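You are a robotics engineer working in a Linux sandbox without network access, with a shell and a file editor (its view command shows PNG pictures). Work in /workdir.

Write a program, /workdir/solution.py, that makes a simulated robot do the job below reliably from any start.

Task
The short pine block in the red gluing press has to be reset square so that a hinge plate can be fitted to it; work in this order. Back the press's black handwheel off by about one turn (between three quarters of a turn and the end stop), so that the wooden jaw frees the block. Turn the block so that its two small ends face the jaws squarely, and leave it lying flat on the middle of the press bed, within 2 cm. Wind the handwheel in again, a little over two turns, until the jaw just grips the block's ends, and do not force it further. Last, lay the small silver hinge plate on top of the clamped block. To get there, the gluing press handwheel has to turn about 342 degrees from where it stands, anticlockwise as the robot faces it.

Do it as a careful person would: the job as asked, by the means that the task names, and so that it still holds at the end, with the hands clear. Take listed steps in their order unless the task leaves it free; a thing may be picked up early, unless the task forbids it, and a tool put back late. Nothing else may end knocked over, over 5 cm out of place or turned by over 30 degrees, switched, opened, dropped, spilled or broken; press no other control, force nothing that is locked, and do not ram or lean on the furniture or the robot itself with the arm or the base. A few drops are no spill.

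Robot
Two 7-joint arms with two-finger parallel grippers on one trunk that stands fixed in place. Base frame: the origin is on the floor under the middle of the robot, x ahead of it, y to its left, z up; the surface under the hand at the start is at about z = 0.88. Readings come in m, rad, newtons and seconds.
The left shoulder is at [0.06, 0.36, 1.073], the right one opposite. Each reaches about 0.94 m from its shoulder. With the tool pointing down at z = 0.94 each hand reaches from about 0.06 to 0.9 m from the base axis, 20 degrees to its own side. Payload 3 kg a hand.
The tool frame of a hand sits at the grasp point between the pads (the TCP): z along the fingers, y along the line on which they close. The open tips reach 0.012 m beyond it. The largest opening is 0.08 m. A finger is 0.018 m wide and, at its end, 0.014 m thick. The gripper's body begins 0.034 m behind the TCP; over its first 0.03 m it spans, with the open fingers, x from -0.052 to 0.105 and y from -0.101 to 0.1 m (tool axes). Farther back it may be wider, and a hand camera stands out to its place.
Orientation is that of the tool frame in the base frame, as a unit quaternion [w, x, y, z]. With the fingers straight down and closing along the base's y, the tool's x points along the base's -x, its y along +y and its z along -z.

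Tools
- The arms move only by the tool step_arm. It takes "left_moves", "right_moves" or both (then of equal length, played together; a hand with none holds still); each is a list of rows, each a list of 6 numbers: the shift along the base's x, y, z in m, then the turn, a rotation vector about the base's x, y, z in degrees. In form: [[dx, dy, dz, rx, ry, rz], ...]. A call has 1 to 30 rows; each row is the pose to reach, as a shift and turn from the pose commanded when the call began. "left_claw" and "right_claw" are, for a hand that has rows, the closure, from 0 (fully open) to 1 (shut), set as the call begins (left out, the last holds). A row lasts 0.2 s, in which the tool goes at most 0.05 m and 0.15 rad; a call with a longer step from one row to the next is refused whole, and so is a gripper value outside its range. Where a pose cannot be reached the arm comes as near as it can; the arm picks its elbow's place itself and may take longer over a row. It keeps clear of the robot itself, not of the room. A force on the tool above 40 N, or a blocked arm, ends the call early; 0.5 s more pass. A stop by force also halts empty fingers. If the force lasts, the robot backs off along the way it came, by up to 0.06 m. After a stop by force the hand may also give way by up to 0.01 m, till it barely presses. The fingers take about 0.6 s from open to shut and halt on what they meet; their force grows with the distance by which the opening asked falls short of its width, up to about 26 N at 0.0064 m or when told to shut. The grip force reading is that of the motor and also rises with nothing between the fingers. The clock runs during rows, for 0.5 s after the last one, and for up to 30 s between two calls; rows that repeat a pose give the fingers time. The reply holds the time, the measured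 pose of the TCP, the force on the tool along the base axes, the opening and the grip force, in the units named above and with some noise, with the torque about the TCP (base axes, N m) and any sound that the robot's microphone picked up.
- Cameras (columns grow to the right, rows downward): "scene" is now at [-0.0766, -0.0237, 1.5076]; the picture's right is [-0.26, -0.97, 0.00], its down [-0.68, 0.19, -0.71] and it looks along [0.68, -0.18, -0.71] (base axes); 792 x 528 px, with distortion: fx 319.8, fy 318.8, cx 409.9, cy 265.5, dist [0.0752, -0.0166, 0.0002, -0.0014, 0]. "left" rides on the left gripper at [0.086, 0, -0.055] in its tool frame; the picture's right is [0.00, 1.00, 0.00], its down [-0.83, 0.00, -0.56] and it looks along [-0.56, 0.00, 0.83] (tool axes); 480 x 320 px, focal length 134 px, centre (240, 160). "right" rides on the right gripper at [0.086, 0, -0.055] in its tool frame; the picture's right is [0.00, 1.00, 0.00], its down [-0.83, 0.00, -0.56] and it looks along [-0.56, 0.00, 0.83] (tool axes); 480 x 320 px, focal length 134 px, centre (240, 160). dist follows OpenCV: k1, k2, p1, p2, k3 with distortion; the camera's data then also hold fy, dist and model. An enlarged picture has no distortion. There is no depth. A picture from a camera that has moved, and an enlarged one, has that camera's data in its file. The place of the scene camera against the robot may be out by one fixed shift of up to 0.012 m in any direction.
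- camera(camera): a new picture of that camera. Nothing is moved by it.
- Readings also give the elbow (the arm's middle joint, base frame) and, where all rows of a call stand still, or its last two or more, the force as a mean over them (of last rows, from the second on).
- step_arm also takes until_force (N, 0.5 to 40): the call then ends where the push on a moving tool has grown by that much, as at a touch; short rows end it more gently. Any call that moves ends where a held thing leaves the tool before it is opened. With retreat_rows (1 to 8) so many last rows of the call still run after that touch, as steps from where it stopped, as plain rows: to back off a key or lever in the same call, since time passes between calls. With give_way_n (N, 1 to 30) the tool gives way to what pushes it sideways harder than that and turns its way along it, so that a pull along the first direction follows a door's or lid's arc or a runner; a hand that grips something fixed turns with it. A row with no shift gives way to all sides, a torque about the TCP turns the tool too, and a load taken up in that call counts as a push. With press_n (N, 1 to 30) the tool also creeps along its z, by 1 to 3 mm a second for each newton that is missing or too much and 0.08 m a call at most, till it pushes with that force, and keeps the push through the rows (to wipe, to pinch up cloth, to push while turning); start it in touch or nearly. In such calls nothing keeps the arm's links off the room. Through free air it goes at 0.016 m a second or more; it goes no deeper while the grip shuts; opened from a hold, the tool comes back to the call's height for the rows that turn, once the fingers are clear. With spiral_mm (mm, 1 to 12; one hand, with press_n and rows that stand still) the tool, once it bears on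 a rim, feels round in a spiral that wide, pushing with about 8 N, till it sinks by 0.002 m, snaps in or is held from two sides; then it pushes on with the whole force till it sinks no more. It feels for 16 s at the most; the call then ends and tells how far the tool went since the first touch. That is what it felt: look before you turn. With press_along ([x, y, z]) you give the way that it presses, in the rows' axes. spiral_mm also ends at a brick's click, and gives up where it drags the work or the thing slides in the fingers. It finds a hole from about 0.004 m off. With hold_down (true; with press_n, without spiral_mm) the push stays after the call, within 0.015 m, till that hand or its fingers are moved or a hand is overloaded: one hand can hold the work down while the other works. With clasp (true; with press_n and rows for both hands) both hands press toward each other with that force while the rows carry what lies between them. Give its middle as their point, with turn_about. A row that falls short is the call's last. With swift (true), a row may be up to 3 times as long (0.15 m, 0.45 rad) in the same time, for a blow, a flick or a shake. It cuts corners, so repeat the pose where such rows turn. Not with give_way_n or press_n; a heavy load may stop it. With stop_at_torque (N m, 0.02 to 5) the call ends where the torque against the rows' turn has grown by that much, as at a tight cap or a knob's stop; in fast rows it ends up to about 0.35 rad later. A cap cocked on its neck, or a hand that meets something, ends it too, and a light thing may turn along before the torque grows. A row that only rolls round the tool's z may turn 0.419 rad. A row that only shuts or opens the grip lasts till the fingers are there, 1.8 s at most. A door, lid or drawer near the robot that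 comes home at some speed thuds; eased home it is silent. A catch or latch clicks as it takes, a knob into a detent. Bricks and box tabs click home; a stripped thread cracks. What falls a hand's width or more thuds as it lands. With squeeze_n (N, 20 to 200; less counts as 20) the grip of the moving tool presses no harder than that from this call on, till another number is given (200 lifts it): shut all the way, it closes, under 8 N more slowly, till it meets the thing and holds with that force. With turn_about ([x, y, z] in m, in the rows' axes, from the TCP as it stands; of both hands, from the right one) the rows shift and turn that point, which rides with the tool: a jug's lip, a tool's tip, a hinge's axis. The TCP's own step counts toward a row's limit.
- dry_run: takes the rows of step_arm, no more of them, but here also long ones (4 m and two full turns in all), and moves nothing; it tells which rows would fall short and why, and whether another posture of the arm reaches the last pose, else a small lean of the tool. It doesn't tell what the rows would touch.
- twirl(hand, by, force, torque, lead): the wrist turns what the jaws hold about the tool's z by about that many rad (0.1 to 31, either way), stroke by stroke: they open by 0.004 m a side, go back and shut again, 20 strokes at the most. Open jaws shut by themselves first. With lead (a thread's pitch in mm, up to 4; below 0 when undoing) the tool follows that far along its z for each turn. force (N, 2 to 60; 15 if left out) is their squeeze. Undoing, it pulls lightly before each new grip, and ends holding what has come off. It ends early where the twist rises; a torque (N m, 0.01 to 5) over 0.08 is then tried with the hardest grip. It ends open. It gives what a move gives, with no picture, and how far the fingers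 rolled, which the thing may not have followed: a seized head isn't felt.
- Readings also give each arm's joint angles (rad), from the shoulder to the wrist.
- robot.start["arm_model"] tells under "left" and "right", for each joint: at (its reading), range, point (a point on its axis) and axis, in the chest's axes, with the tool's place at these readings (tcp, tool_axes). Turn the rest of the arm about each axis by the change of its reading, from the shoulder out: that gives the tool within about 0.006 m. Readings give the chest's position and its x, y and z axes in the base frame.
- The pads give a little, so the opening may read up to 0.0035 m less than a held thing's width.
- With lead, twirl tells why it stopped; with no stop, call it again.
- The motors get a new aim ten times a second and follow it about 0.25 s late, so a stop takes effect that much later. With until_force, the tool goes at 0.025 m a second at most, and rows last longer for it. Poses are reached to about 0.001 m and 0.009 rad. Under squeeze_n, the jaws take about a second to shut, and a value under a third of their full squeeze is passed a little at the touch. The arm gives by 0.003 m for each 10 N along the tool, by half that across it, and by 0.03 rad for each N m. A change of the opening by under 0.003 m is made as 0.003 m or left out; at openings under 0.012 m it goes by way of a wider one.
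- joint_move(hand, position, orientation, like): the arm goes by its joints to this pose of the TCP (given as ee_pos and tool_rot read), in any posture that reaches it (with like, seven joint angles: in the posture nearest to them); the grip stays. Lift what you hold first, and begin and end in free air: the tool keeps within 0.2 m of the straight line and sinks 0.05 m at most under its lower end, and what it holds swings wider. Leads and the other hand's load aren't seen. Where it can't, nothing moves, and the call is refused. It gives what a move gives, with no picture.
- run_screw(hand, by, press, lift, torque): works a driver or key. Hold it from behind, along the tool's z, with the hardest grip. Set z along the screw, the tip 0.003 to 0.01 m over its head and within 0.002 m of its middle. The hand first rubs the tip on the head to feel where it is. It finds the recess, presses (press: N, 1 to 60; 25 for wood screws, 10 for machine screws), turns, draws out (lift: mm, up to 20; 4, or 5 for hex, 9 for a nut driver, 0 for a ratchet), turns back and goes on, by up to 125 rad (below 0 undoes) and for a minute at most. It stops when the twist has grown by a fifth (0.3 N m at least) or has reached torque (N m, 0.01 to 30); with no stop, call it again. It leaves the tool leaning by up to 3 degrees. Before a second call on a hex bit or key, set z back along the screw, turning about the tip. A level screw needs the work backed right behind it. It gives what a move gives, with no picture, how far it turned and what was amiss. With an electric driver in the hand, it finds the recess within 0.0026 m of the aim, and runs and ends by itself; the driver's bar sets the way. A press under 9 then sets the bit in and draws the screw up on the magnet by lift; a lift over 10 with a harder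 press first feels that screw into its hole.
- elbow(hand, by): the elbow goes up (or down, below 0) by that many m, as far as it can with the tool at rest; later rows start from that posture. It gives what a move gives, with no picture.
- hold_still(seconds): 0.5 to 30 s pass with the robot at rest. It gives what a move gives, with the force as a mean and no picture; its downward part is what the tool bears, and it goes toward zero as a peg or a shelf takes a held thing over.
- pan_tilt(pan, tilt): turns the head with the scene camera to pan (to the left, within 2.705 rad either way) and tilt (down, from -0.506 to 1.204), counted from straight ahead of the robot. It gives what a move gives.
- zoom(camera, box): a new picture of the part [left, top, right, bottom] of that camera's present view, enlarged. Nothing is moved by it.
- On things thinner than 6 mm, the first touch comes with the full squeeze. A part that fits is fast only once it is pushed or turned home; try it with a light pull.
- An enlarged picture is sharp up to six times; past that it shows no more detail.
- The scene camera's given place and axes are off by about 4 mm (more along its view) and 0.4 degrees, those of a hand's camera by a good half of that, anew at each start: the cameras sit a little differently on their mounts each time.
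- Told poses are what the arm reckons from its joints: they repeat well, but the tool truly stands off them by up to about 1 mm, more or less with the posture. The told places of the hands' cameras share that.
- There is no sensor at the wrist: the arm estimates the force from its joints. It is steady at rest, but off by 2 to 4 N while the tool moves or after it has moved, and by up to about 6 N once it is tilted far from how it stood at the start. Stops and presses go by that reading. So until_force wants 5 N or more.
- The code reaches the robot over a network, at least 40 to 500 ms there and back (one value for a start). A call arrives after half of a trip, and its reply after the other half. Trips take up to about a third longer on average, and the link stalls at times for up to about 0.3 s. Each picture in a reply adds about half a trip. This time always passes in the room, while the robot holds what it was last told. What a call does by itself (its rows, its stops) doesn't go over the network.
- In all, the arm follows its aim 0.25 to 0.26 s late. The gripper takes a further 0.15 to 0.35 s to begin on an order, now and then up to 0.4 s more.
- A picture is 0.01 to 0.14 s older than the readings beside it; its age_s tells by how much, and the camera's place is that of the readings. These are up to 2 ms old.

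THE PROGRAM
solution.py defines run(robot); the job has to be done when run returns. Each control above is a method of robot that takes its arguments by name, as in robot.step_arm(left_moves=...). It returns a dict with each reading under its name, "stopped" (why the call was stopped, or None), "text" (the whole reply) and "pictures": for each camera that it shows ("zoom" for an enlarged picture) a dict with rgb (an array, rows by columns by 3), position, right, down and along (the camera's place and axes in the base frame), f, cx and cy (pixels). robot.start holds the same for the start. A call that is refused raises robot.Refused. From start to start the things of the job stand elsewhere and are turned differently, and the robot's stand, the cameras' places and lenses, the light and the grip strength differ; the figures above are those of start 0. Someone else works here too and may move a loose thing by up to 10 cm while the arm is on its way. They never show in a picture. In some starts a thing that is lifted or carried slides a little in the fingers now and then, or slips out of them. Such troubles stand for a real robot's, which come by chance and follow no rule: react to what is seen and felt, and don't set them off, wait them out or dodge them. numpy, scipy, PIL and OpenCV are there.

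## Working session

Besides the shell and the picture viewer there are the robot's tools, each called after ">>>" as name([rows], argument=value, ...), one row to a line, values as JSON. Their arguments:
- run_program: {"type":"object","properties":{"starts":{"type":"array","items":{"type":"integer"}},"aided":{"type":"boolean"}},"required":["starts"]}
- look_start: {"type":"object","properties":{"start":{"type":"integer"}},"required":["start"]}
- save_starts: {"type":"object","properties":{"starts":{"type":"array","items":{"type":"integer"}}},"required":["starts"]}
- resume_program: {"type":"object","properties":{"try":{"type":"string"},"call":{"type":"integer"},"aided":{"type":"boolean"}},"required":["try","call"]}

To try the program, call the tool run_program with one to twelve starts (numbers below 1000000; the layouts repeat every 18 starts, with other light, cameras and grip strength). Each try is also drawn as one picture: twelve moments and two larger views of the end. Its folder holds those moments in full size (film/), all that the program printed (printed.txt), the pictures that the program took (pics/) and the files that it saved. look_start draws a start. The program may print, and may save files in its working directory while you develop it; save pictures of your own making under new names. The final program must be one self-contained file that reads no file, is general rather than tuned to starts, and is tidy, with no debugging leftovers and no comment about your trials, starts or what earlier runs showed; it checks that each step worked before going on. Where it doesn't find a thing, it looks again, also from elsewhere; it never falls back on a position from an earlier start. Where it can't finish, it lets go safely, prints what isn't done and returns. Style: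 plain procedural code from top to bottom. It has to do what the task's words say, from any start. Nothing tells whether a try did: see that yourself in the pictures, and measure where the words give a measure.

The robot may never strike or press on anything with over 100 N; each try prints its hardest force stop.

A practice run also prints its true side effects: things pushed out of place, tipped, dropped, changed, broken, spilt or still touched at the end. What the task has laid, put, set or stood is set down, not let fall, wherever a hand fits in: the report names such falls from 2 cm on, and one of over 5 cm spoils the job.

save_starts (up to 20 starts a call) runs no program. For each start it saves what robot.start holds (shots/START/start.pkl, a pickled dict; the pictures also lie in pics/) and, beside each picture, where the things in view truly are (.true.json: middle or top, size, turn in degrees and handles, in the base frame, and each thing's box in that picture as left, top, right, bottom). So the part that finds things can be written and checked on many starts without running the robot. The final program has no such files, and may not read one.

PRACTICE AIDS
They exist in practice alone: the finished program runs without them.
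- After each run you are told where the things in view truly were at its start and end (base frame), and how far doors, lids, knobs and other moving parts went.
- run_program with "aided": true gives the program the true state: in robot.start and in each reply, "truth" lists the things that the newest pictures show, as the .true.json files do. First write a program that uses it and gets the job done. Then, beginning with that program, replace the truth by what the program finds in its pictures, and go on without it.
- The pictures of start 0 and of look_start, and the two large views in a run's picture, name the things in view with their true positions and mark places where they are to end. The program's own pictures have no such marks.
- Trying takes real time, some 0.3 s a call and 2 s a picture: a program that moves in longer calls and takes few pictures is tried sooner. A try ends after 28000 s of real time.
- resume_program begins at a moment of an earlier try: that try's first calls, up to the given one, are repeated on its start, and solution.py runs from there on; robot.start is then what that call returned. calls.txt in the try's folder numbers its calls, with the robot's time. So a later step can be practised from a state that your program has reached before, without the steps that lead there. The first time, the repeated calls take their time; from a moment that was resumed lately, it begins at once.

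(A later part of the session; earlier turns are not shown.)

```bash
cd /workdir && sed -n 1,520p master.py
```

```text
"""Resets the pine block square in the gluing press and lays the hinge plate on it.

One hand works at a time and looks with its own camera: the left, or the right for things that lie
to the right of the press. Viewpoints, postures and the wrist's range are the left's, and are mirrored.
Once the press is found, all places are in its frame: the origin on the bench under the middle of
the bed, x along the screw toward the fixed jaw, z up. Lengths are in m. A pose is (x, y, z, yaw),
a part is (x0, x1, y0, y1, z0, z1), and a box is a part's middle, size and yaw where it stands.
Angles of the handwheel are in degrees, clockwise from the top as the robot faces it.
"""
import itertools

import cv2
import numpy as np
from numpy.linalg import norm
from scipy.optimize import least_squares
from scipy.spatial.transform import Rotation

# The press.
BENCH_HEIGHT = 0.88
BED = 0.02
BLOCK_TOP = 0.052
PIVOT = np.array([-0.2825, 0.0, 0.07])
CRANK = 0.045
JAW_PER_DEGREE = 0.01 / 360
JAW_AT_GRIP = 0.025
BACK_OFF = 342
CAGE_SLACK = 5
LOBBY = PIVOT + [-0.06, 0.05, 0.1]  # beside the wheel, where the hand can roll freely

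# Things to look for: their parts, their tint against the bench (log red/green, log green/blue) and how far it
# may stray, the fineness of the search, and the yaws tried.
# A score over "sure" counts as found. A grip is (x, y, height of the finger tips, yaw, leeway in yaw, cost), with
# angles in degrees; the fingers open by "spare" more than the width there. A touch is a place to press on.
PRESS = dict(name="press", tints=[(0.6, -0.12)], stray=0.35, cell=0.005, yaws=range(-30, 31, 3), sure=0.4,
             parts=[(-0.142, 0.127, -0.0845, 0.0845, 0, 0.018), (-0.142, -0.114, -0.039, 0.039, BED, 0.074),
                    (0.0585, 0.0965, -0.0695, 0.0695, BED, 0.082)])
JAW = dict(name="jaw", tints=[(0, 0.02)], stray=0.15, cell=0.0015, yaws=[0], sure=0.6,
           parts=[(-0.0783, -0.0588, -0.0645, 0.0645, BED, 0.061)])
CORK = dict(name="cork block", tints=[(0.16, 0.11)], stray=0.12, cell=0.003, yaws=range(-90, 90, 5), sure=0.6,
            parts=[(-0.056, 0.056, -0.033, 0.033, 0, 0.032)])
BLOCK = dict(name="block", tints=[(0, 0.02)], stray=0.15, cell=0.002, yaws=range(-90, 90, 5), sure=0.65,
             parts=[(-0.045, 0.045, -0.022, 0.022, 0, 0.032)], grips=[(0, 0, 0.0225, 0, 0, 0)], spare=0.02)
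PLATE = dict(name="hinge plate", tints=[(-0.09, -0.14), (-0.17, -0.22), (-0.25, -0.27)], stray=0.14, cell=0.0015,
             yaws=range(-180, 180, 8), sure=0.4,
             parts=[(-0.021, 0.021, -0.0075, 0.0075, 0, 0.01), (-0.0125, 0.0065, -0.025, 0.025, 0, 0.003)],
             grips=[(0, 0, 0.001, 90, 25, 0), (-0.003, 0, 0.001, 0, 20, 8), (0, 0, 0.0045, 0, 20, 12),
                    (-0.014, 0, 0.0045, 0, 20, 25), (0.014, 0, 0.0045, 0, 20, 25),
                    (-0.003, -0.021, 0.001, 90, 10, 40), (-0.003, 0.021, 0.001, 90, 10, 40)], spare=0.011,
             touches=[(0, 0, 0.01), (-0.017, 0, 0.01), (0.017, 0, 0.01),
                      (-0.003, -0.021, 0.003), (-0.003, 0.021, 0.003)])
UPTURNED_PLATE = dict(PLATE, parts=[PLATE["parts"][0], (-0.0125, 0.0065, -0.025, 0.025, 0.007, 0.01)],
                      grips=[(0, 0, 0.001, 90, 25, 0), (-0.003, 0, 0.005, 0, 20, 8)])

# What is fixed to the bench round the press: first what things can lie on, then the rest.
SUPPORTS = [(-0.2625, 0.35, -0.9, 0.9, -0.04, 0), (-0.1425, 0.1275, -0.085, 0.085, 0, BED)]
FIXTURES = [
    (-0.143, -0.112, -0.04, 0.04, 0, 0.078), (0.0575, 0.0975, -0.07, 0.07, 0, 0.084),  # nut, fixed jaw
    (-0.28, -0.14, -0.008, 0.008, 0.062, 0.078), (-0.115, -0.052, -0.009, 0.009, 0.035, 0.053),  # screw, push rod
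    (-0.352, -0.275, -0.056, 0.056, 0.014, 0.126),  # handwheel
    (-0.102, -0.084, -0.08, 0.08, 0, 0.026), (0.104, 0.122, -0.08, 0.08, 0, 0.026),  # bolts
    (0.163, 0.35, -0.1, 0.5, 0.18, 0.7), (0.143, 0.18, 0.018, 0.045, 0.117, 0.143),  # compressor: panel, relief pull
    (0.146, 0.2, 0.228, 0.285, 0.045, 0.065),  # drain valve
    (0.155, 0.3, 0.227, 0.253, 0, 0.008), (0.18, 0.3, 0.225, 0.255, 0, 0.06),  # left foot
    (0.155, 0.3, 0.0, 0.06, 0, 0.008), (0.18, 0.3, 0.0, 0.06, 0, 0.06),  # right foot
    (-0.163, 0.103, 0.302, 0.64, 0, 0.01), (-0.134, 0.07, 0.33, 0.61, 0, 0.087),  # lidded box
    (-0.1, -0.085, 0.332, 0.346, 0, 0.104), (0.03, 0.18, -0.46, -0.3, 0, 0.12),  # its screw, glue pot
    (-0.022, 0.0, -0.7, -0.12, 0, 0.018), (-0.02, 0.08, -0.132, -0.116, 0, 0.024),  # air pipe, on the bench
    (0.08, 0.19, -0.128, -0.1, 0, 0.06), (0.16, 0.2, -0.11, -0.07, 0, 0.2)]  # and up to the compressor
TANK_AXIS, TANK_RADIUS = (0.2425, 0.117), 0.073  # the compressor's tank lies along y

# The hand in the tool frame: body, rear box, camera and wrist; and one finger, from its pad outward.
HAND = [(-0.023, 0.023, -0.102, 0.102, -0.11, -0.034), (-0.052, -0.02, -0.017, 0.017, -0.085, -0.044),
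        (0.02, 0.105, -0.015, 0.015, -0.095, -0.052), (-0.047, 0.047, -0.027, 0.027, -0.28, -0.1),
        (-0.027, 0.027, -0.047, 0.047, -0.28, -0.1), (-0.025, 0.025, -0.1, -0.04, -0.15, -0.11)]
FINGER = [(-0.009, 0.009, 0, 0.014, -0.012, 0.012), (-0.012, 0.012, 0.008, 0.027, -0.034, -0.018)]
PAD_GIVE = 0.001
SIDES = {"left": 1, "right": -1}
WRIST_MIDDLE, WRIST_REACH = np.radians([-77.5, 137.5])
DOWN_POSTURE = np.array([0.3, -0.5, 0.2, 2.3, 0.1, 1.4, 0.45])
CRANK_POSTURE = np.array([1.0, 0.4, 0.6, 2.4, -1.6, 1.7, -0.4])
PARKED_POSTURE = np.array([1.7, -0.1, -1.1, 2.0, 0.0, 1.3, 0.5])
READY_PLACES = np.array([(0.42, 0.35, 1.2), (0.45, 0.42, 1.22)])
PARKED_PLACES = np.array([(0.42, 0.6, 1.25), (0.48, 0.5, 1.23)])
CRUISE = 0.18
HOVER = 0.08

# Viewpoints: the tool's place and yaw, and the middle and reach of the area searched from there.
PRESS_VIEWS = [((-0.02, 0.02, 0.18), -90, (0, 0), (0.15, 0.1)),
               ((-0.01, 0, 0.2), 0, (-0.02, 0), (0.13, 0.14)),
               ((-0.02, 0, 0.2), -180, (0, 0), (0.13, 0.14))]
SIDE_VIEWS = [((-0.04, 0.17, 0.24), -90, (-0.025, 0.2), (0.23, 0.13)),
              ((0.02, 0.2, 0.22), 0, (0.05, 0.22), (0.17, 0.16)),
              ((-0.15, 0.14, 0.22), 0, (-0.14, 0.16), (0.115, 0.22))]

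# Parts of a hand camera's picture to enlarge.
WIDE, CLOSE, HUB = [90, 0, 390, 200], [150, 100, 330, 220], [165, 160, 315, 260]


# Geometry

def spin(yaw):
    c, s = np.cos(yaw), np.sin(yaw)
    return np.array([[c, -s, 0], [s, c, 0], [0, 0, 1]])


def wrapped(angle, period):
    return (angle + period / 2) % period - period / 2


def placed(parts, pose=(0, 0, 0, 0)):
    """The boxes of these parts at a pose."""
    parts = np.reshape(parts, (-1, 3, 2))
    middles = parts.mean(2) @ spin(pose[3]).T + pose[:3]
    return np.c_[middles, parts[..., 1] - parts[..., 0], np.full(len(parts), pose[3])]


def edge_marks(boxes, spacing):
    """Marks along the edges of boxes: the box's number, the place in it (-0.5 to 0.5) and the edge's axis."""
    marks = []
    for (number, box), axis in itertools.product(enumerate(boxes), range(3)):
        steps = np.linspace(-0.5, 0.5, 2 + int(box[3 + axis] / spacing))
        for mark in itertools.product(steps, (-0.5, 0.5), (-0.5, 0.5)):
            marks.append([number, *(mark[i - axis] for i in range(3)), *(i == axis for i in range(3))])
    return np.array(marks, float)


def edge_points(boxes, marks):
    """Where the marks lie, and the direction of the edge at each."""
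    box = boxes[marks[:, 0].astype(int)]
    turn = Rotation.from_rotvec(box[:, 6:] * [0, 0, 1])
    return box[:, :3] + turn.apply(marks[:, 1:4] * box[:, 3:6]), turn.apply(marks[:, 4:])


def outline(boxes, spacing):
    return edge_points(boxes, edge_marks(boxes, spacing))[0]


def distance(points, boxes):
    """How far each point is from the nearest box."""
    beyond = [np.maximum(abs((points - box[:3]) @ spin(box[6])) - box[3:6] / 2, 0) for box in boxes]
    return norm(beyond, axis=-1).min(0)


def hidden(eye, points, boxes):
    """Which points have a box between them and the eye."""
    blocked = np.zeros(points.shape[:-1], bool)
    for box in boxes:
        start, way = (eye - box[:3]) @ spin(box[6]), (points - eye) @ spin(box[6]) + 1e-12
        half = box[3:6] / 2 - 0.0004
        near, far = (-half - start) / way, (half - start) / way
        enter, leave = np.minimum(near, far).max(-1), np.maximum(near, far).min(-1)
        blocked |= (enter < leave) & (enter < 1) & (leave > 0)
    return blocked


def loose_boxes(job, things, without):
    known = [t for t in things if t is not without and t["name"] in job["poses"]]
    return np.concatenate([np.zeros((0, 7))] + [placed(t["parts"], job["poses"][t["name"]]) for t in known])


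def surroundings(job, thing):
    """The boxes of all that is known to stand round a thing."""
    return np.r_[placed(SUPPORTS + FIXTURES), loose_boxes(job, (JAW, BLOCK, CORK), thing)]


# Moving

def downward(yaw, tilt=0.0):
    """The tool pointing down; with a tilt, the hand leans toward its camera."""
    return Rotation.from_euler("ZY", [yaw, np.pi - tilt])


def forward(roll):
    """The tool pointing along the screw, its camera rolled by so many degrees clockwise from the top."""
    return Rotation.from_euler("YZ", [90, roll - 180], degrees=True)


def side(job):
    return SIDES[job["hand"]]


def wrist_yaw(job, yaw):
    return wrapped(yaw - side(job) * WRIST_MIDDLE, 2 * np.pi) + side(job) * WRIST_MIDDLE


def reading(job, name):
    return job["reply"][f"{job['hand']}_{name}"]


def in_base(job, places):
    return places @ spin(job["site"][3]).T + job["site"][:3]


def tool_pose(job):
    back = Rotation.from_matrix(spin(-job["site"][3]))
    turn = Rotation.from_quat(np.roll(reading(job, "tool_rot"), -1))
    return back.apply(reading(job, "ee_pos") - job["site"][:3]), back * turn


def between(waypoints, stride, swing=0.13):
    """Poses (place, turn) in short steps from the first waypoint through the others."""
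    poses = []
    for (start, facing), (place, turn) in zip(waypoints, waypoints[1:]):
        shift, twist = place - start, (turn * facing.inv()).as_rotvec()
        count = 1 + int(max(norm(shift) / stride, norm(twist) / swing))
        for share in np.linspace(0, 1, count + 1)[1:]:
            poses.append((start + shift * share, Rotation.from_rotvec(twist * share) * facing))
    return poses


def move(job, waypoints, stride=0.04, **limits):
    """Takes the tool through the waypoints and tells whether it got to the last."""
    poses, to_base = between([tool_pose(job)] + waypoints, stride), spin(job["site"][3])
    for first in range(0, len(poses), 28):
        start, facing = tool_pose(job)
        rows = [[*to_base @ (place - start), *to_base @ (turn * facing.inv()).as_rotvec(degrees=True)]
                for place, turn in poses[first:first + 28]]
        rows = np.array(rows + rows[-1:] * 2).tolist()
        job["reply"] = job["robot"].step_arm(**{f"{job['hand']}_moves": rows}, **limits)
        place, turn = tool_pose(job)
        aim, aimed_turn = poses[first:first + 28][-1]
        if job["reply"]["stopped"] or norm(place - aim) > 0.01 or (turn * aimed_turn.inv()).magnitude() > 0.07:
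            return False
    return True


def set_gap(job, gap):
    """Drives the fingers to an opening and returns the one that they reach."""
    hand, closure = job["hand"], float(1 - min(gap / 0.08, 1))
    job["reply"] = job["robot"].step_arm(**{f"{hand}_moves": [[0.0] * 6] * 4, f"{hand}_claw": closure})
    return reading(job, "finger_gap")


def swing_arm(job, base_places, turn, posture):
    """Changes the arm's posture, at the first of these places to which it finds a way."""
    orientation = np.roll((Rotation.from_matrix(spin(job["site"][3])) * turn).as_quat(), 1).tolist()
    like = (posture * np.resize([side(job), 1], 7)).tolist()
    for place in base_places:
        try:
            job["reply"] = job["robot"].joint_move(hand=job["hand"], position=place.tolist(),
                                                   orientation=orientation, like=like)
        except job["robot"].Refused:
            continue
        if not job["reply"]["stopped"]:
            return
    raise RuntimeError(f"the {job['hand']} arm found no way to its posture")


def travel(job, place, yaw, tilt=0.0):
    """Goes to a place with the tool down: up, over and down, turning only well away from the compressor."""
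    start, facing = tool_pose(job)
    across = facing.apply([0, 1, 0])
    halfway = downward((wrist_yaw(job, np.arctan2(-across[0], across[1])) + yaw) / 2)
    turn = downward(yaw, tilt)
    up, over = (np.maximum(p, [-1, -1, CRUISE]) for p in (start, place))
    first, last = (np.minimum(p, [0, 1, 1]) for p in (up, over))
    return move(job, [(up, facing), (first, facing), ((first + last) / 2, halfway), (last, turn), (over, turn),
                      (np.array(place), turn)])


def feel_to(job, place, turn):
    """Moves slowly to a place, or till the tool touches something and gets no further; returns the way left."""
    left = np.inf
    for _ in range(4):
        move(job, [(place, turn)], until_force=10)
        before, left = left, norm(tool_pose(job)[0] - place)
        if left < 0.002 or left > before - 0.002:
            break
    return left


def draw_back(job, by):
    place, turn = tool_pose(job)
    return move(job, [(place - turn.apply([0, 0, by]), turn)], stride=0.02)


# Seeing

def reframe(pic, site, trim):
    """A picture with its camera in the frame of a site, corrected by a shift and turn in the camera's own axes."""
    axes = np.stack([pic["right"], pic["down"], pic["along"]], 1)
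    position = (pic["position"] + axes @ trim[:3] - site[:3]) @ spin(site[3])
    right, down, along = (axes @ Rotation.from_rotvec(trim[3:]).as_matrix()).T @ spin(site[3])
    return dict(pic, position=position, right=right, down=down, along=along)


def zoom(job, camera, box):
    return job["robot"].zoom(camera=camera, box=box)["pictures"]["zoom"]


def look(job, box):
    return reframe(zoom(job, job["hand"], box), job["site"], job["trim"])


def project(pic, points):
    """The pixel (column, row) of each point, and the m per pixel there."""
    offsets = points - pic["position"]
    scale = np.maximum(offsets @ pic["along"], 1e-3) / pic["f"]
    pixels = np.stack([offsets @ pic["right"], offsets @ pic["down"]], -1) / scale[..., None]
    return pixels + [pic["cx"] - 0.5, pic["cy"] - 0.5], scale


def in_view(pic, points):
    pixels = project(pic, points)[0]
    return ((pixels > 2) & (pixels < np.array(pic["rgb"].shape[1::-1]) - 6)).all(-1)


def sample(image, pixels):
    return cv2.remap(image, pixels.astype(np.float32), None, cv2.INTER_LINEAR, borderMode=cv2.BORDER_REPLICATE)


def smoothed(pic):
    return cv2.GaussianBlur(pic["rgb"].astype(np.float32), (0, 0), 1.0)


def contrast_image(pic):
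    """The picture with exposure and cast divided out, and colour weighed above brightness."""
    image = smoothed(pic)
    image /= np.median(image, (0, 1)) + 1
    return 2 * image - 1.2 * image.mean(2, keepdims=True)


def tint_image(pic):
    return -np.diff(np.log(smoothed(pic) + 12), axis=2)


def main_tint(pic):
    return np.median(tint_image(pic), (0, 1))


def red_image(job, pic):
    return np.uint8((tint_image(pic) - job["tint"])[..., 0] > 0.25)


def level_grid(low, high, level, cell):
    return np.stack(np.meshgrid(*map(np.arange, low, high, (cell, cell)), [level]), -1)[:, :, 0]


def plan_view(pic, thing, bench_tint, grid, others):
    """For each point of a level grid: how much the picture there has the thing's tint, and its colour slopes."""
    pixels, seen = project(pic, grid)[0], in_view(pic, grid) & ~hidden(pic["position"], grid, others)
    strays = norm(sample(tint_image(pic), pixels)[:, :, None] - bench_tint - thing["tints"], axis=3).min(2)
    slopes = np.gradient(cv2.GaussianBlur(sample(contrast_image(pic), pixels), (0, 0), 0.8), axis=(1, 0))
    return np.float32(seen * np.exp(-(strays / thing["stray"]) ** 2)), [seen[..., None] * slope for slope in slopes]


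def search(pic, thing, bench_tint, level, low, high, others=()):
    """The pose at this level, between low and high in x and y, where the top faces fit best; with its score."""
    cell, size = thing["cell"], np.abs(thing["parts"]).max()
    grid = level_grid(np.subtract(low, 1.3 * size), np.add(high, 1.3 * size), level, cell)
    boxes, yaws = placed(thing["parts"]), np.radians(thing["yaws"])
    views = [plan_view(pic, thing, bench_tint, grid + [0, 0, box[2] + box[5] / 2], others) for box in boxes]

    allowed = ((grid[..., :2] >= low) & (grid[..., :2] <= high)).all(-1)
    promise = cv2.GaussianBlur(views[0][0], (0, 0), 0.4 * size / cell)[allowed]
    spots = grid[allowed][np.argsort(-promise)[:2000]]
    cells, scores = np.float32((spots - grid[0, 0])[:, None, :2] / cell), np.zeros((len(yaws), len(spots)))
    steps = np.linspace(-0.42, 0.42, 8)
    inside, sides = list(itertools.product(steps, steps)), np.array(list(itertools.product((-0.5, 0.5), steps)))
    for (box, (alike, slopes)), (score, yaw) in itertools.product(zip(boxes, views), zip(scores, yaws)):
        axes = spin(yaw)[:2, :2].T

        def at(image, marks):
            return sample(image, cells + np.float32((box[:2] + marks * box[3:5]) @ axes / cell))

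        edges = [np.tanh(norm(at(np.float32(x * slopes[0] + y * slopes[1]), marks), axis=2) / 0.08).mean(1)
                 for (x, y), marks in zip(axes, (sides, sides[:, ::-1]))]
        score += np.average(edges, 0, box[[4, 3]]) * at(alike, inside).mean(1) ** 2 / len(boxes)
    if len(others):
        scores *= distance(spots + [0, 0, 0.007], others) > 0.004
    turn, spot = np.unravel_index(scores.argmax(), scores.shape)
    return scores[turn, spot], np.r_[spots[spot], yaws[turn]]


def find_edges(pic, image, points, ways, reach):
    """The strongest edge near each point: its pixel, and its normal weighed by strength and in m per pixel."""
    pixels, scale = project(pic, points)
    tangent = project(pic, points + 0.001 * ways)[0] - pixels
    normal = (tangent[:, ::-1] * [-1, 1] / (norm(tangent, axis=1, keepdims=True) + 1e-9))[:, None]
    steps = np.linspace(-1, 1, 33)
    line = pixels[:, None] + (np.maximum(reach / scale, 1.5)[:, None] * steps)[..., None] * normal
    slope = norm(sample(image, line + normal) - sample(image, line - normal), axis=2)
    peaks = np.zeros_like(slope)
    peaks[:, 1:-1] = slope[:, 1:-1] * (slope[:, 1:-1] >= np.maximum(slope[:, :-2], slope[:, 2:]))
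    best = np.arange(len(points)), (peaks * np.exp(-steps ** 2)).argmax(1)
    return line[best], normal[:, 0] * (scale * np.minimum(peaks[best] / 0.3, 1))[:, None]


def fit_edges(model, guess, spread, reaches, spacing, screens):
    """The values for which the edges of the boxes lie on those in the pictures; model(values) gives both."""
    values = guess
    pics, boxes = model(values)
    images, marks = [contrast_image(pic) for pic in pics], edge_marks(boxes, spacing)

    def misfit(trial):
        trial_pics, trial_boxes = model(trial)
        trial_points = edge_points(trial_boxes, marks)[0]
        offsets = [((project(trial_pics[i], trial_points[mask])[0] - pixels) * normals).sum(1) / 0.0007
                   for i, mask, pixels, normals in found]
        return np.concatenate(offsets + [(trial - guess) / spread])

    for reach in reaches:
        pics, boxes = model(values)
        points, ways = edge_points(boxes, marks)
        found = []
        for number, (pic, image) in enumerate(zip(pics, images)):
            seen = in_view(pic, points) & ~hidden(pic["position"], points, np.r_[boxes, screens])
            if seen.any():
                found.append((number, seen, *find_edges(pic, image, points[seen], ways[seen], reach)))
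        values = least_squares(misfit, values, loss="cauchy", x_scale=spread, max_nfev=8).x
    return values


def refine(job, pic, thing, pose):
    """Fits a thing's edges from a rough pose, and remembers the result."""
    screens = np.r_[placed(PRESS["parts"]), loose_boxes(job, (JAW, BLOCK, CORK), thing)]
    x, y, yaw = fit_edges(lambda v: ([pic], placed(thing["parts"], (v[0], v[1], pose[2], v[2]))), pose[[0, 1, 3]],
                          np.array([0.005, 0.005, 0.15]), (0.003, 0.002, 0.0015), 0.002, screens)
    job["poses"][thing["name"]] = np.array([x, y, pose[2], yaw])
    return job["poses"][thing["name"]]


def locate(job, pic, thing, middle, reach):
    """The pose of a loose thing in this area of a picture, on whatever it may lie; None if it isn't there."""
    finds = [(thing["sure"], None)]
    bearers = (BLOCK, CORK) if thing["name"] == PLATE["name"] else ()
    for support in np.r_[placed(SUPPORTS), loose_boxes(job, bearers, thing)]:
        half = abs(spin(support[6])) @ support[3:6] / 2
        low = np.maximum(np.subtract(middle, reach), (support[:3] - half)[:2] - 0.002)
        high = np.minimum(np.add(middle, reach), (support[:3] + half)[:2] + 0.002)
        if (high > low + 0.01).all():
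            finds.append(search(pic, thing, job["tint"], support[2] + half[2], low, high, surroundings(job, thing)))
    pose = max(finds, key=lambda found: found[0])[1]
    note("  locate", thing["name"], [round(f[0], 2) for f in finds[1:]], None if pose is None else pose.round(4))  # DEV
    return None if pose is None else refine(job, pic, thing, pose)


def look_again(job, thing, pose):
    """A thing's pose by a close look, or None. A poor view only tells whether the thing is still there."""
    pic, others, rim = look(job, CLOSE), surroundings(job, thing), outline(placed(thing["parts"], pose), 0.004)
    rim = rim[rim[:, 2] > pose[2] + 0.001]
    share = (in_view(pic, rim) & ~hidden(pic["position"], rim, others)).mean()
    found = locate(job, pic, thing, pose[:2], (0.025, 0.025)) if share > 0.95 else None
    if found is not None:
        return found
    as_it_lay = dict(thing, yaws=[np.degrees(pose[3])])
    score, _ = search(pic, as_it_lay, job["tint"], pose[2], pose[:2] - 0.003, pose[:2] + 0.003, others)
    note("  hidden look", round(share, 2), round(score, 2))  # DEV
    return pose if share < 0.4 or score > 0.5 * thing["sure"] * share ** 3 else None


def go_to_view(job, view):
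    travel(job, np.multiply(view[0], [1, side(job), 1]), side(job) * np.radians(view[1]))


def find(job, thing, near):
    """A thing's pose or None, from view after view: first where it should be, and last with the other hand."""
    for hand in sorted(SIDES, key=lambda hand: hand != job["hand"]):
        use_hand(job, hand)
        mirror = np.array([1, side(job)])
        for view in sorted(PRESS_VIEWS + SIDE_VIEWS, key=lambda view: (abs(mirror * near - view[2]) > view[3]).any()):
            go_to_view(job, view)
            pic = look(job, WIDE)
            if thing is PLATE:
                locate(job, pic, CORK, mirror * view[2], view[3])
            pose = locate(job, pic, thing, mirror * view[2], view[3])
            if pose is not None:
                return pose
    return None


def find_block(job):
    pose = find(job, BLOCK, (0, 0))
    if pose is None:
        raise RuntimeError("the block is nowhere to be seen")
    return pose


def measure_jaw(job):
    """How far the wooden jaw is wound in from its end stop."""
    for view in PRESS_VIEWS:
        go_to_view(job, view)
        pic = look(job, WIDE)
        score, pose = search(pic, JAW, job["tint"], 0, (-0.003, -0.003), (0.033, 0.003))
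        if score > JAW["sure"]:
            note("  jaw", round(score, 2), refine(job, pic, JAW, pose).round(4))  # DEV
            return refine(job, pic, JAW, pose)[0]
    raise RuntimeError("the wooden jaw is not to be seen")


# Where the press stands

def shifted_site(site, pose):
    return site + np.r_[spin(site[3]) @ pose[:3], pose[3]]


def survey(job):
    """Fits the place of the press and the mounting of the hand's camera together, from several views."""
    shots = []
    for view in SIDE_VIEWS[1::-1] + PRESS_VIEWS[::-1]:
        go_to_view(job, view)
        shots.append(zoom(job, job["hand"], WIDE))
    job["tint"] = main_tint(shots[1])
    pics = [reframe(shot, job["site"], np.zeros(6)) for shot in shots[2:]]
    finds = [search(pic, PRESS, job["tint"], 0, (-0.04, -0.04), (0.04, 0.04)) for pic in pics]
    score, pose = max(finds, key=lambda found: found[0])
    if score < PRESS["sure"]:
        raise RuntimeError(f"the {job['hand']} hand's camera doesn't show the press")
    site = shifted_site(job["site"], pose)

    def model(values):
        return [reframe(shot, np.insert(values[:3], 2, site[2]), values[3:]) for shot in shots], placed(PRESS["parts"])

    guess, spread = np.r_[site[[0, 1, 3]], np.zeros(6)], np.array([0.02, 0.02, 0.1] + [0.002] * 3 + [0.004] * 3)
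    reaches = (0.012, 0.009, 0.006, 0.004, 0.003, 0.002, 0.0015, 0.0015)
    values = fit_edges(model, guess, spread, reaches, 0.005, np.zeros((0, 7)))
    job["site"], job["trim"] = np.insert(values[:3], 2, site[2]), values[3:]
    note("site", job["site"].round(4), job["trim"].round(4), round(score, 2))  # DEV
```

```bash
cd /workdir && sed -n 520,1031p master.py
```

```text
def park(job):
    places, posture = (PARKED_PLACES, PARKED_POSTURE) if job["hand"] == "right" else (READY_PLACES, DOWN_POSTURE)
    swing_arm(job, places * [1, side(job), 1], downward(0), posture)


def clear_hand(job):
    travel(job, (-0.15, 0.25 * side(job), 0.3), 0)


def use_hand(job, hand):
    if hand != job["hand"]:
        clear_hand(job)
        park(job)
        job["hand"] = hand
        swing_arm(job, READY_PLACES * [1, side(job), 1], downward(0), DOWN_POSTURE)
        survey(job)


def find_press(job):
    """Takes both arms out of the scene camera's way, finds the press with it, and looks closer with the left hand."""
    job["hand"] = "right"
    park(job)
    job["hand"] = "left"
    move(job, [(READY_PLACES[0] - job["site"][:3], downward(0))])
    for pan in (-0.1, 0.35, -0.55):
        job["robot"].pan_tilt(pan=pan, tilt=0.8)
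        pic = reframe(zoom(job, "scene", [198, 132, 594, 396]), job["site"], np.zeros(6))
        middle = 0.6 * spin(pan)[:2, 0]
        score, pose = search(pic, PRESS, main_tint(pic), 0, middle - 0.3, middle + 0.3)
        note("scene", round(score, 2), pose.round(3))  # DEV
        if score > PRESS["sure"]:
            job["site"] = shifted_site(job["site"], pose)
            return survey(job)
    raise RuntimeError("the press is nowhere to be seen")


# Working the handwheel: the fingers cage the crank handle loosely and roll with it

def handle_place(angle, depth=-0.06):
    return PIVOT + [depth, -CRANK * np.sin(np.radians(angle)), CRANK * np.cos(np.radians(angle))]


def wrist_roll(angle):
    """The roll that keeps the pads across the handle's path and the wrist in its range; it jumps twice a turn."""
    phase = (angle + 100) % 360 - 100
    return min(phase, 35) if phase < 45 else max(phase - 180, -120)


def roll_to(job, place, roll):
    camera_side = tool_pose(job)[1].apply([1, 0, 0])
    halfway = (np.degrees(np.arctan2(-camera_side[1], camera_side[2])) + roll) / 2
    if not (move(job, [(place, forward(halfway)), (place, forward(roll))]) and move(job, [(place, forward(roll))])):
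        raise RuntimeError("the hand can't get round the crank handle")


def handle_fits(job):
    """How well the red handle before the black wheel fits the hand's view, for each even angle."""
    ring = 0.01 * np.array([[0, np.cos(a), np.sin(a)] for a in np.arange(0, 2 * np.pi, 0.4)])
    pic = look(job, HUB)
    shapes = np.zeros((180, *pic["rgb"].shape[:2]), np.uint8)
    for shape, angle in zip(shapes, range(0, 360, 2)):
        ends = project(pic, np.r_[ring + handle_place(angle, -0.009), ring + handle_place(angle, -0.07)])[0]
        cv2.fillConvexPoly(shape, cv2.convexHull(ends.round().astype(np.int32)), 1)
    red = red_image(job, pic) & shapes.any(0)
    note("  handle fit", 2 * ((shapes & red).sum((1, 2)) / (1 + (shapes | red).sum((1, 2)))).argmax(), ((shapes & red).sum((1, 2)) / (1 + (shapes | red).sum((1, 2)))).max().round(2))  # DEV
    return (shapes & red).sum((1, 2)) / (1 + (shapes | red).sum((1, 2)))


def beside_handle(angle):
    """The tool pose from which the open fingers slide sideways over the handle, on the side toward the lobby."""
    place, turn = handle_place(angle), forward(wrist_roll(angle))
    slot = turn.apply([0.075, 0, 0])
    return place + slot * np.copysign(1, slot @ (LOBBY - place)), turn


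def withdraw_from_handle(job):
    set_gap(job, 0.05)
    place, turn = beside_handle(job["angle"])
    move(job, [(place, turn), (LOBBY, turn)], stride=0.015)
    roll_to(job, LOBBY, 0)


def take_handle(job):
    """Finds the handle from above the wheel, looks again from beside it, and cages it."""
    use_hand(job, "left")
    travel(job, PIVOT + [0.1, 0.22, 0.25], 0)
    swing_arm(job, in_base(job, PIVOT + [[-0.055, 0.07, 0.17], [-0.03, 0.12, 0.2]]), forward(0), CRANK_POSTURE)
    for aside in (0, 0.03, -0.03):
        set_gap(job, 0.08)
        move(job, [(PIVOT + [-0.06, aside, 0.105], forward(0))])
        fits = handle_fits(job)
        if fits.max() < 0.5:
            continue
        job["angle"] = 2 * fits.argmax()
        job["roll"] = wrist_roll(job["angle"])
        set_gap(job, 0.05)
        roll_to(job, LOBBY, job["roll"])
        if move(job, [beside_handle(job["angle"])], stride=0.015):
            job["angle"] = 2 * (fits + 2 * handle_fits(job)).argmax()
            note("  handle at", job["angle"])  # DEV
            if feel_to(job, handle_place(job["angle"]), forward(job["roll"])) < 0.005:
                set_gap(job, 0.027)
                return
        withdraw_from_handle(job)
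    raise RuntimeError("the fingers didn't find their way round the crank handle")


def leave_handle(job):
    withdraw_from_handle(job)
    move(job, [(PIVOT + [-0.055, 0.07, 0.17], forward(0))])
    swing_arm(job, in_base(job, PIVOT + [[0.1, 0.22, 0.25], [0.13, 0.3, 0.25]]), downward(0), DOWN_POSTURE)


def crank(job, by):
    """Turns the wheel clockwise by so many degrees, and tells whether it went without a rise in force."""
    goal = job["angle"] + by
    while abs(goal - job["angle"]) > 0.1:
        stroke = np.clip(goal - job["angle"], -42, 42)
        angles = job["angle"] + np.linspace(0, stroke, 2 + int(abs(stroke) / 6.5))[1:]
        roll = wrist_roll(angles[0])
        if abs(roll - job["roll"]) > 90:
            set_gap(job, 0.05)
            roll_to(job, handle_place(job["angle"]), roll)
            set_gap(job, 0.027)
        angles = [angle for angle in angles if abs(wrist_roll(angle) - roll) < 90]
        went = move(job, [(handle_place(angle), forward(wrist_roll(angle))) for angle in angles], until_force=20)
        job["angle"], job["roll"] = angles[-1], wrist_roll(angles[-1])
        if not went:
            _, y, z = tool_pose(job)[0] - PIVOT
            job["angle"] += wrapped(np.degrees(np.arctan2(-y, z)) - job["angle"], 360)
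            note("crank stop", job["angle"], job["reply"]["stopped"])  # DEV
            return False
    return True


def crank_till_grip(job):
    """Winds in by small steps, and stops as soon as the push on the handle rises over what friction takes."""
    pushes = []
    for _ in range(100):
        if not crank(job, 1.5):
            break
        along = spin(job["site"][3]) @ (handle_place(job["angle"] + 90, 0) - PIVOT) / CRANK
        pushes.append(abs(along @ reading(job, "mean force")))
        if len(pushes) > 2 and pushes[-1] > np.median(pushes[-14:-2]) + 6.5:
            note("grip at", job["angle"], np.round(pushes, 1).tolist())  # DEV
            return True
    note("no grip", job["angle"], np.round(pushes, 1).tolist())  # DEV
    return False


# Picking up and setting down

def clearance(points, boxes):
    """The least distance of some points from these boxes and from the tank."""
    return min(distance(points, boxes).min(), norm(points[:, ::2] - TANK_AXIS, axis=1).min() - TANK_RADIUS)


def room_gauge(job, thing):
    """A function that tells the least room round the hand at some tool poses, for an opening of the fingers."""
    boxes = surroundings(job, thing)
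    corners, body, finger = outline(boxes, 1), outline(placed(HAND), 0.006), outline(placed(FINGER), 0.006)

    def room(poses, gap, level):
        least, pad = 0.005, finger + [0, gap / 2, 0]
        for place, turn in poses:
            fingers = np.maximum(turn.apply(np.r_[pad, pad * [1, -1, 1]]) + place, [-1, -1, level + 0.005])
            least = min(least, clearance(np.r_[fingers, turn.apply(body) + place], boxes),
                        distance(turn.inv().apply(corners - place), placed(HAND)).min())
            if least <= 0:
                break
        return least

    return room


def grips(thing, pose):
    """The ways to grip a thing: cost, and the tool's place, yaw, tilt and opening."""
    shape = outline(placed(thing["parts"], pose), 0.002)
    for x, y, height, turned, leeway, cost in thing["grips"]:
        point = pose[:3] + spin(pose[3]) @ [x, y, height]
        for flip, skew in itertools.product((0, 180), range(-leeway, leeway + 1, 5)):
            yaw = pose[3] + np.radians(turned + flip + skew)
            reached = abs((shape[shape[:, 2] > point[2]] - point) @ spin(yaw))
            gap = 2 * reached[reached[:, 0] < 0.013, 1].max() + thing["spare"]
            for tilt in np.radians(range(-30, 31, 10)):
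                place = point + [0, 0, 0.012 * np.cos(tilt) + 0.009 * abs(np.sin(tilt))]
                yield cost + 3 * abs(skew) + abs(np.degrees(tilt)), place, yaw, tilt, gap


def touches(thing, pose):
    """The ways to put the shut fingers, or one finger of the open hand, on top of a thing; given like grips."""
    tilts = np.radians([-60, -55, -50, -40, -20, 0, 10, 20, 30, 35])
    for yaw, tilt in itertools.product(np.radians(range(0, 360, 10)), tilts):
        for spot, aside in itertools.product(thing["touches"], (0, -0.047, 0.047)):
            tip = downward(yaw, tilt).apply([0.009 * np.sign(tilt), aside, 0.012])
            cost = 1000 * np.hypot(*spot[:2]) + 300 * abs(aside) + abs(np.degrees(tilt)) / 2
            yield cost, pose[:3] + spin(pose[3]) @ spot - tip, yaw, tilt, 0.08 if aside else 0


def way_in(place, turn):
    backs = [place - turn.apply([0, 0, back]) for back in (0, 0.02, 0.05, HOVER)]
    return [(back, turn) for back in backs + [np.r_[backs[-1][:2], CRUISE]]]


def plan(job, thing, pose, ways):
    """The plainest of these ways that leaves the hand room and the camera a view: (place, yaw, tilt, gap), or None."""
    room, others = room_gauge(job, thing), surroundings(job, thing)
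    best_cost, best = np.inf, None
    for cost, place, yaw, tilt, gap in sorted(ways(thing, pose), key=lambda way: way[0]):
        yaw = wrist_yaw(job, yaw)
        cost += abs(yaw) + 30 * sum(abs(yaw - tried) < 0.3 for tried in job["tried yaws"])
        if cost >= best_cost or abs(yaw - side(job) * WRIST_MIDDLE) > WRIST_REACH:
            continue
        turn = downward(yaw, tilt)
        least = room(way_in(place, turn), gap, pose[2])
        if least > 0.001:
            eye = place + turn.apply([0.086, 0, -0.055 - HOVER])
            cost += 12000 * (0.005 - least) + 50 * hidden(eye, pose[None, :3] + [0, 0, 0.005], others)[0]
            if cost < best_cost:
                best_cost, best = cost, (place, yaw, tilt, gap)
    note("  grip", best and (round(best_cost), best[0].round(4), np.degrees(best[1:3]).round(), round(best[3], 3)))  # DEV
    return best


def close_in(job, thing, pose, ways):
    """Brings the hand close over a thing, looking on the way; returns its pose and the way chosen, or None."""
    if side(job) * pose[1] < -0.08:
        use_hand(job, min(SIDES, key=lambda hand: hand == job["hand"]))
    for _ in range(4):
        way = plan(job, thing, pose, ways)
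        if way is None:
            return None
        place, yaw, tilt, gap = way
        turn, planned = downward(yaw, tilt), pose
        if not travel(job, place - turn.apply([0, 0, HOVER]), yaw, tilt):
            break
        set_gap(job, gap)
        for back in (HOVER, 0.04):
            move(job, [(place + pose[:3] - planned[:3] - turn.apply([0, 0, back]), turn)], stride=0.015)
            pose = look_again(job, thing, pose)
            if pose is None or norm((pose - planned)[:3]) > 0.005 or abs(wrapped((pose - planned)[3], np.pi)) > 0.1:
                break
        else:
            job["tried yaws"].append(yaw)
            return pose, place + pose[:3] - planned[:3], yaw, tilt, gap
        move(job, [(place - turn.apply([0, 0, HOVER]), turn)])
        if pose is None:
            break
    job["tried yaws"].append(yaw)
    return None


def pick_up(job, thing, pose):
    """Grips a thing by two of its faces; returns its pose and the grip, or None with the hand free again."""
    grip = close_in(job, thing, pose, grips)
    if grip:
        pose, place, yaw, tilt, gap = grip
        widths = placed(thing["parts"])[:, 3:5] - PAD_GIVE
        if feel_to(job, place, downward(yaw, tilt)) < 0.003 and abs(set_gap(job, 0) - widths).min() < 0.003:
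            note("  holds", reading(job, "finger_gap"), (tool_pose(job)[0] - place).round(4))  # DEV
            return pose, tool_pose(job)[0], yaw, tilt, gap
        note("  missed", reading(job, "finger_gap"), (tool_pose(job)[0] - place).round(4))  # DEV
        set_gap(job, gap)
        draw_back(job, HOVER)
    return None


def holds_something(job):
    return reading(job, "finger_gap") > 0.01 and reading(job, "grasp_force") > 10


def set_down(job, lowest, gap):
    """Lowers what the hand holds till it bears, no lower than the given height of the tool, and lets go of it."""
    if holds_something(job):
        place, turn = tool_pose(job)
        feel_to(job, np.r_[place[:2], min(lowest, place[2])], turn)
        note("  set down", round(tool_pose(job)[0][2] - lowest, 4), reading(job, "finger_gap"), reading(job, "ft_force"))  # DEV
    set_gap(job, max(gap, reading(job, "finger_gap") + 0.008))
    draw_back(job, HOVER)


def carry(job, route, lowest, gap):
    """Takes what the hand holds along a route and sets it down; if the hand is held up, back where it came from."""
    start = tool_pose(job)
    arrived = move(job, route[:1], stride=0.02) and move(job, route[1:], stride=0.02)
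    note("  carried", arrived, job["reply"]["stopped"], reading(job, "finger_gap"), tool_pose(job)[0].round(3))  # DEV
    if not arrived and holds_something(job):
        poses = route[:1] + between(route, 0.02)
        reached = np.argmin([norm(place - tool_pose(job)[0]) for place, _ in poses])
        lowest = start[0][2] if move(job, poses[reached::-1] + [(start[0] + [0, 0, 0.004], start[1])]) else 0
    set_down(job, lowest, gap)


# The steps of the job

def back_off(job):
    """Winds the jaw back by the turn that the job gives, counted from where it stood at first."""
    jaw = measure_jaw(job)
    goal = job.setdefault("open jaw", jaw - BACK_OFF * JAW_PER_DEGREE)
    for _ in range(3):
        take_handle(job)
        crank(job, (goal - jaw) / JAW_PER_DEGREE - CAGE_SLACK)
        leave_handle(job)
        jaw = measure_jaw(job)
        if abs(jaw - goal) < 45 * JAW_PER_DEGREE:
            return
    raise RuntimeError("the jaw didn't go back as far as it should")


def lies_square(pose):
    return abs(pose[2] - BED) < 0.005 and abs(pose[1]) < 0.008 and abs(wrapped(pose[3], np.pi)) < np.radians(3)


def square_block(job):
    job["tried yaws"] = []
    for _ in range(8):
        pose = find_block(job)
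        if lies_square(pose) and abs(pose[0]) < 0.015:
            return
        held = pick_up(job, BLOCK, pose)
        if held:
            pose, place, yaw, tilt, gap = held
            rest = place[2] - pose[2] + BED
            height = rest + (0.003 if pose[2] > BED / 2 else 0.07)
            square = downward(yaw - wrapped(pose[3], np.pi), tilt)
            route = [(np.r_[place[:2], height], downward(yaw, tilt)), (np.array([0, 0, height]), square)]
            carry(job, route, rest - 0.001, gap)
    raise RuntimeError("the block doesn't lie square on the middle of the bed")


def wind_in(job):
    """Closes the jaw on the block; tells whether it then grips the block's ends."""
    for _ in range(3):
        free_turn = (JAW_AT_GRIP - measure_jaw(job)) / JAW_PER_DEGREE
        take_handle(job)
        if not crank(job, free_turn - 75):
            crank(job, -40)
        felt = crank_till_grip(job)
        leave_handle(job)
        closed = measure_jaw(job) > JAW_AT_GRIP - 0.002
        if not lies_square(find_block(job)):
            return False
        if felt and closed:
            return True
    return False


def plate_route(job, pose, place, yaw, tilt, gap, goal):
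    """A low way for the gripped plate: out beside the press, and in between the jaws to above the goal."""
    room, turn, hold = room_gauge(job, PLATE), downward(yaw, tilt), place - pose[:3]
    outward, above = np.copysign(1, pose[1]), BLOCK_TOP + 0.012
    lane = outward * np.clip(abs(pose[1]), 0.125, 0.2)
    yaws = sorted(side(job) * np.radians(range(-210, 61, 15)), key=lambda end: abs(np.sin(end)) + 0.05 * abs(end - yaw))
    for height, end in itertools.product((0.045 if abs(pose[1]) > 0.1 else above, 0.1), yaws):
        lifted = place - turn.apply([0, 0, max(height - pose[2], 0.006) / np.cos(tilt)])
        last, offset = downward(end, tilt), spin(end - yaw) @ hold
        route = [(lifted, turn),
                 (np.array([lifted[0], outward * max(abs(lifted[1]), 0.125), lifted[2]]), turn),
                 (np.array([goal[0], lane, lifted[2]]), turn),
                 (offset + [goal[0], lane, height], downward((yaw + end) / 2, tilt)),
                 (offset + [goal[0], lane, height], last),
                 (offset + [goal[0], outward * 0.09, height], last),
                 (offset + [goal[0], outward * 0.07, max(height, above)], last),
                 (offset + [*goal[:2], max(height, above)], last)]
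        if room([(offset + goal, last)] + between(route, 0.025, 0.25), gap, BLOCK_TOP) > 0.003:
            note("  route", height, np.degrees(end).round())  # DEV
            return route
    return None


def plan_drag(job, pose, place, turn, gap):
    """The shift on its support that takes the plate, and the finger on it, to the most open space; or None."""
    boxes, room = surroundings(job, PLATE), room_gauge(job, PLATE)
    shape = np.maximum(outline(placed(PLATE["parts"], pose), 0.005), [-1, -1, pose[2] + 0.005])
    best_space, best = 0, None
    for heading in np.radians(range(0, 360, 15)):
        for length in np.arange(0.01, 0.081, 0.01):
            shift = spin(heading) @ [length, 0, 0]
            foot = pose[:3] + shift * (1 + 0.015 / length) - [0, 0, 0.001]
            if (distance(foot[None], boxes)[0] > 0 or clearance(shape + shift, boxes) <= 0
                    or room([(place + shift, turn)], gap, pose[2]) < 0.001):
                break
            space = sum(clearance(shape + shift + [0, 0, up], boxes[len(SUPPORTS):]) for up in (0, 0.08))
            if space > best_space and length > 0.015:
                best_space, best = space, shift
    note("  drag", best)  # DEV
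    return best


def drag(job, shift):
    place, turn = tool_pose(job)
    move(job, [(place + shift, turn)], stride=0.002, press_n=8, press_along=[0, 0, -1])
    note("  dragged", (tool_pose(job)[0] - place).round(4), reading(job, "ft_force"), job["reply"]["stopped"])  # DEV


def drag_clear(job, pose):
    """Draws the plate toward open space with a finger on its top, where it can't be gripped."""
    touch = close_in(job, PLATE, pose, touches)
    if touch:
        pose, place, yaw, tilt, gap = touch
        turn = downward(yaw, tilt)
        shift = plan_drag(job, pose, place, turn, gap)
        if shift is not None and feel_to(job, place, turn) < 0.015:
            drag(job, shift)
        draw_back(job, HOVER)


def drag_off_block(job):
    """Draws the plate flat if it leans on the block's side, known there by covering the red bed; tells if it did."""
    go_to_view(job, PRESS_VIEWS[1])
    pic, yaw = look(job, WIDE), -np.pi * side(job)
    for outward in SIDES.values():
        strip = level_grid((-0.02, 0.028), (0.05, 0.046), 0.04, 0.002) * [1, outward, 1]
        covered = sample(red_image(job, pic), project(pic, strip)[0]) == 0
        note("  covered", covered.mean().round(2))  # DEV
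        if covered.mean() > 0.15:
            place = np.array([strip[covered][:, 0].mean(), outward * 0.04, BED + 0.02])
            set_gap(job, 0)
            if travel(job, place + [0, 0, 0.04], yaw):
                feel_to(job, place, downward(yaw))
                drag(job, [0, outward * 0.025, 0])
                draw_back(job, HOVER)
                return True
    return False


def lay_plate(job):
    """Lays the plate on the block. After a miss it is taken as lying upside down, after two it is dragged clear."""
    goal, near = np.r_[job["poses"]["block"][:2], BLOCK_TOP], np.array([0, 0.2 * side(job)])
    job["tried yaws"] = []
    for _ in range(12):
        pose = find(job, PLATE, near)
        if pose is None:
            if not drag_off_block(job):
                raise RuntimeError("the hinge plate is nowhere to be seen")
            continue
        if (abs(pose[:3] - goal) < [0.015, 0.01, 0.003]).all():
            return
        if norm(pose[:2] - near) > 0.015:
            job["tried yaws"] = []
        near = pose[:2]
        plate = UPTURNED_PLATE if len(job["tried yaws"]) == 1 else PLATE
        held = pick_up(job, plate, pose)
        if held:
            pose, place, _, _, gap = held
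            route = plate_route(job, *held, goal)
            if route is None:
                set_down(job, place[2], gap)
            else:
                carry(job, route, place[2] - pose[2] + BLOCK_TOP - 0.001, gap)
                near = tool_pose(job)[0][:2]
        elif len(job["tried yaws"]) > 1 or plan(job, plate, pose, grips) is None:
            drag_clear(job, pose)
    raise RuntimeError("the hinge plate doesn't lie on the block")


def let_go(job):
    """Frees the hand after a failure: off the crank, or down with what it holds, and away."""
    try:
        if tool_pose(job)[1].apply([0, 0, 1])[2] > -0.5:
            if norm((tool_pose(job)[0] - PIVOT)[1:]) < CRANK + 0.02:
                withdraw_from_handle(job)
        else:
            set_down(job, 0, 0.05)
    except (RuntimeError, job["robot"].Refused) as trouble:
        print("The hand could not draw back:", trouble)


def note(*a): print(*a, file=open("notes.txt", "a"))  # DEV
class Logged:  # DEV
    def __init__(self, robot): self.robot, self.n, self.f = robot, 0, open("log.txt", "w")  # DEV
    def __getattr__(self, name):  # DEV
        real = getattr(self.robot, name)  # DEV
        if name in ("start", "Refused"): return real  # DEV
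        def call(**k):  # DEV
            import inspect  # DEV
            who = "<".join(f.function for f in inspect.stack()[1:5]); self.n += 1  # DEV
            try: r = real(**k)  # DEV
            except Exception as e: print(self.n, name, who, "REFUSED", e, file=self.f, flush=True); raise  # DEV
            extra = [l for l in r["text"].split("\n") if not l.startswith(("left", "right", "time", "chest", "head"))]  # DEV
            h = "right" if "right_moves" in k or k.get("hand") == "right" else "left"; last = np.round(k[h + "_moves"][-1], 4).tolist() if h + "_moves" in k else ""  # DEV
            print(self.n, name, who, last, "|", h[0], r.get(h + "_ee_pos"), "F", r.get(h + "_ft_force"), "gap", r.get(h + "_finger_gap"), r.get(h + "_grasp_force"), "q", r.get(h + "_joint angles"), "STOP" if r["stopped"] else "", extra if name != "zoom" else "", file=self.f, flush=True)  # DEV
            return r  # DEV
        return call  # DEV


def run(robot):
    robot = Logged(robot)  # DEV
    np.set_printoptions(suppress=True, legacy="1.25")  # DEV
    job = dict(robot=robot, reply=robot.start, site=np.array([0, 0, BENCH_HEIGHT, 0]), trim=np.zeros(6), poses={})
    steps = ["back the handwheel off", "set the block square", "wind the handwheel in", "lay the hinge plate on top"]
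    done = 0
    try:
        find_press(job)
        for _ in range(3):
            done = 0
            back_off(job)
            done = 1
            square_block(job)
            done = 2
            if wind_in(job):
                break
        else:
            raise RuntimeError("the jaw doesn't grip the block's ends")
        done = 3
        lay_plate(job)
        clear_hand(job)
        print("Done: the block is clamped square, with the hinge plate on it.")
    except (RuntimeError, robot.Refused) as trouble:
        let_go(job)
        print(f"Not done: {'; '.join(steps[done:])}. Reason: {trouble}.")
```

```bash
cd /workdir && cp solution.py v/exp_drop_last.py && grep -v '# DEV' master.py | python3 -c "
import sys,re
s=sys.stdin.read()
s=re.sub(r'\n{4,}','\n\n\n',s)
open('solution.py','w').write(s)
" && python3 -m py_compile solution.py && wc -l solution.py && grep -nE 'note\(|Logged|set_printoptions|open\(|DEV|truth|aided|trial[s ]|start [0-9]' solution.py; awk 'length>120{print FILENAME": "FNR}' solution.py; python3 -m pyflakes solution.py 2>/dev/null; python3 -m pycodestyle --max-line-length=120 solution.py 2>/dev/null | head; tail -40 solution.py; cp solution.py v/final_1.py; md5sum solution.py
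```

```text
992 solution.py
400:        return np.concatenate(offsets + [(trial - guess) / spread])
        elif len(job["tried yaws"]) > 1 or plan(job, plate, pose, grips) is None:
            drag_clear(job, pose)
    raise RuntimeError("the hinge plate doesn't lie on the block")


def let_go(job):
    """Frees the hand after a failure: off the crank, or down with what it holds, and away."""
    try:
        if tool_pose(job)[1].apply([0, 0, 1])[2] > -0.5:
            if norm((tool_pose(job)[0] - PIVOT)[1:]) < CRANK + 0.02:
                withdraw_from_handle(job)
        else:
            set_down(job, 0, 0.05)
    except (RuntimeError, job["robot"].Refused) as trouble:
        print("The hand could not draw back:", trouble)


def run(robot):
    job = dict(robot=robot, reply=robot.start, site=np.array([0, 0, BENCH_HEIGHT, 0]), trim=np.zeros(6), poses={})
    steps = ["back the handwheel off", "set the block square", "wind the handwheel in", "lay the hinge plate on top"]
    done = 0
    try:
        find_press(job)
        for _ in range(3):
            done = 0
            back_off(job)
            done = 1
            square_block(job)
            done = 2
            if wind_in(job):
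                break
        else:
            raise RuntimeError("the jaw doesn't grip the block's ends")
        done = 3
        lay_plate(job)
        clear_hand(job)
        print("Done: the block is clamped square, with the hinge plate on it.")
    except (RuntimeError, robot.Refused) as trouble:
        let_go(job)
        print(f"Not done: {'; '.join(steps[done:])}. Reason: {trouble}.")
df05f807b0373c7683e5ac3be2ca7e13  solution.py
```

```bash
cd /workdir && sed -i 's/\btrial\b/probe/g; s/\btrial_/probe_/g' master.py solution.py && grep -n 'probe' solution.py && python3 -m py_compile solution.py && cp solution.py v/final_1.py && md5sum solution.py
```

```text
395:    def misfit(probe):
396:        probe_pics, probe_boxes = model(probe)
397:        probe_points = edge_points(probe_boxes, marks)[0]
398:        offsets = [((project(probe_pics[i], probe_points[mask])[0] - pixels) * normals).sum(1) / 0.0007
400:        return np.concatenate(offsets + [(probe - guess) / spread])
8494119058bf52c0cd15b71e5d39872a  solution.py
```

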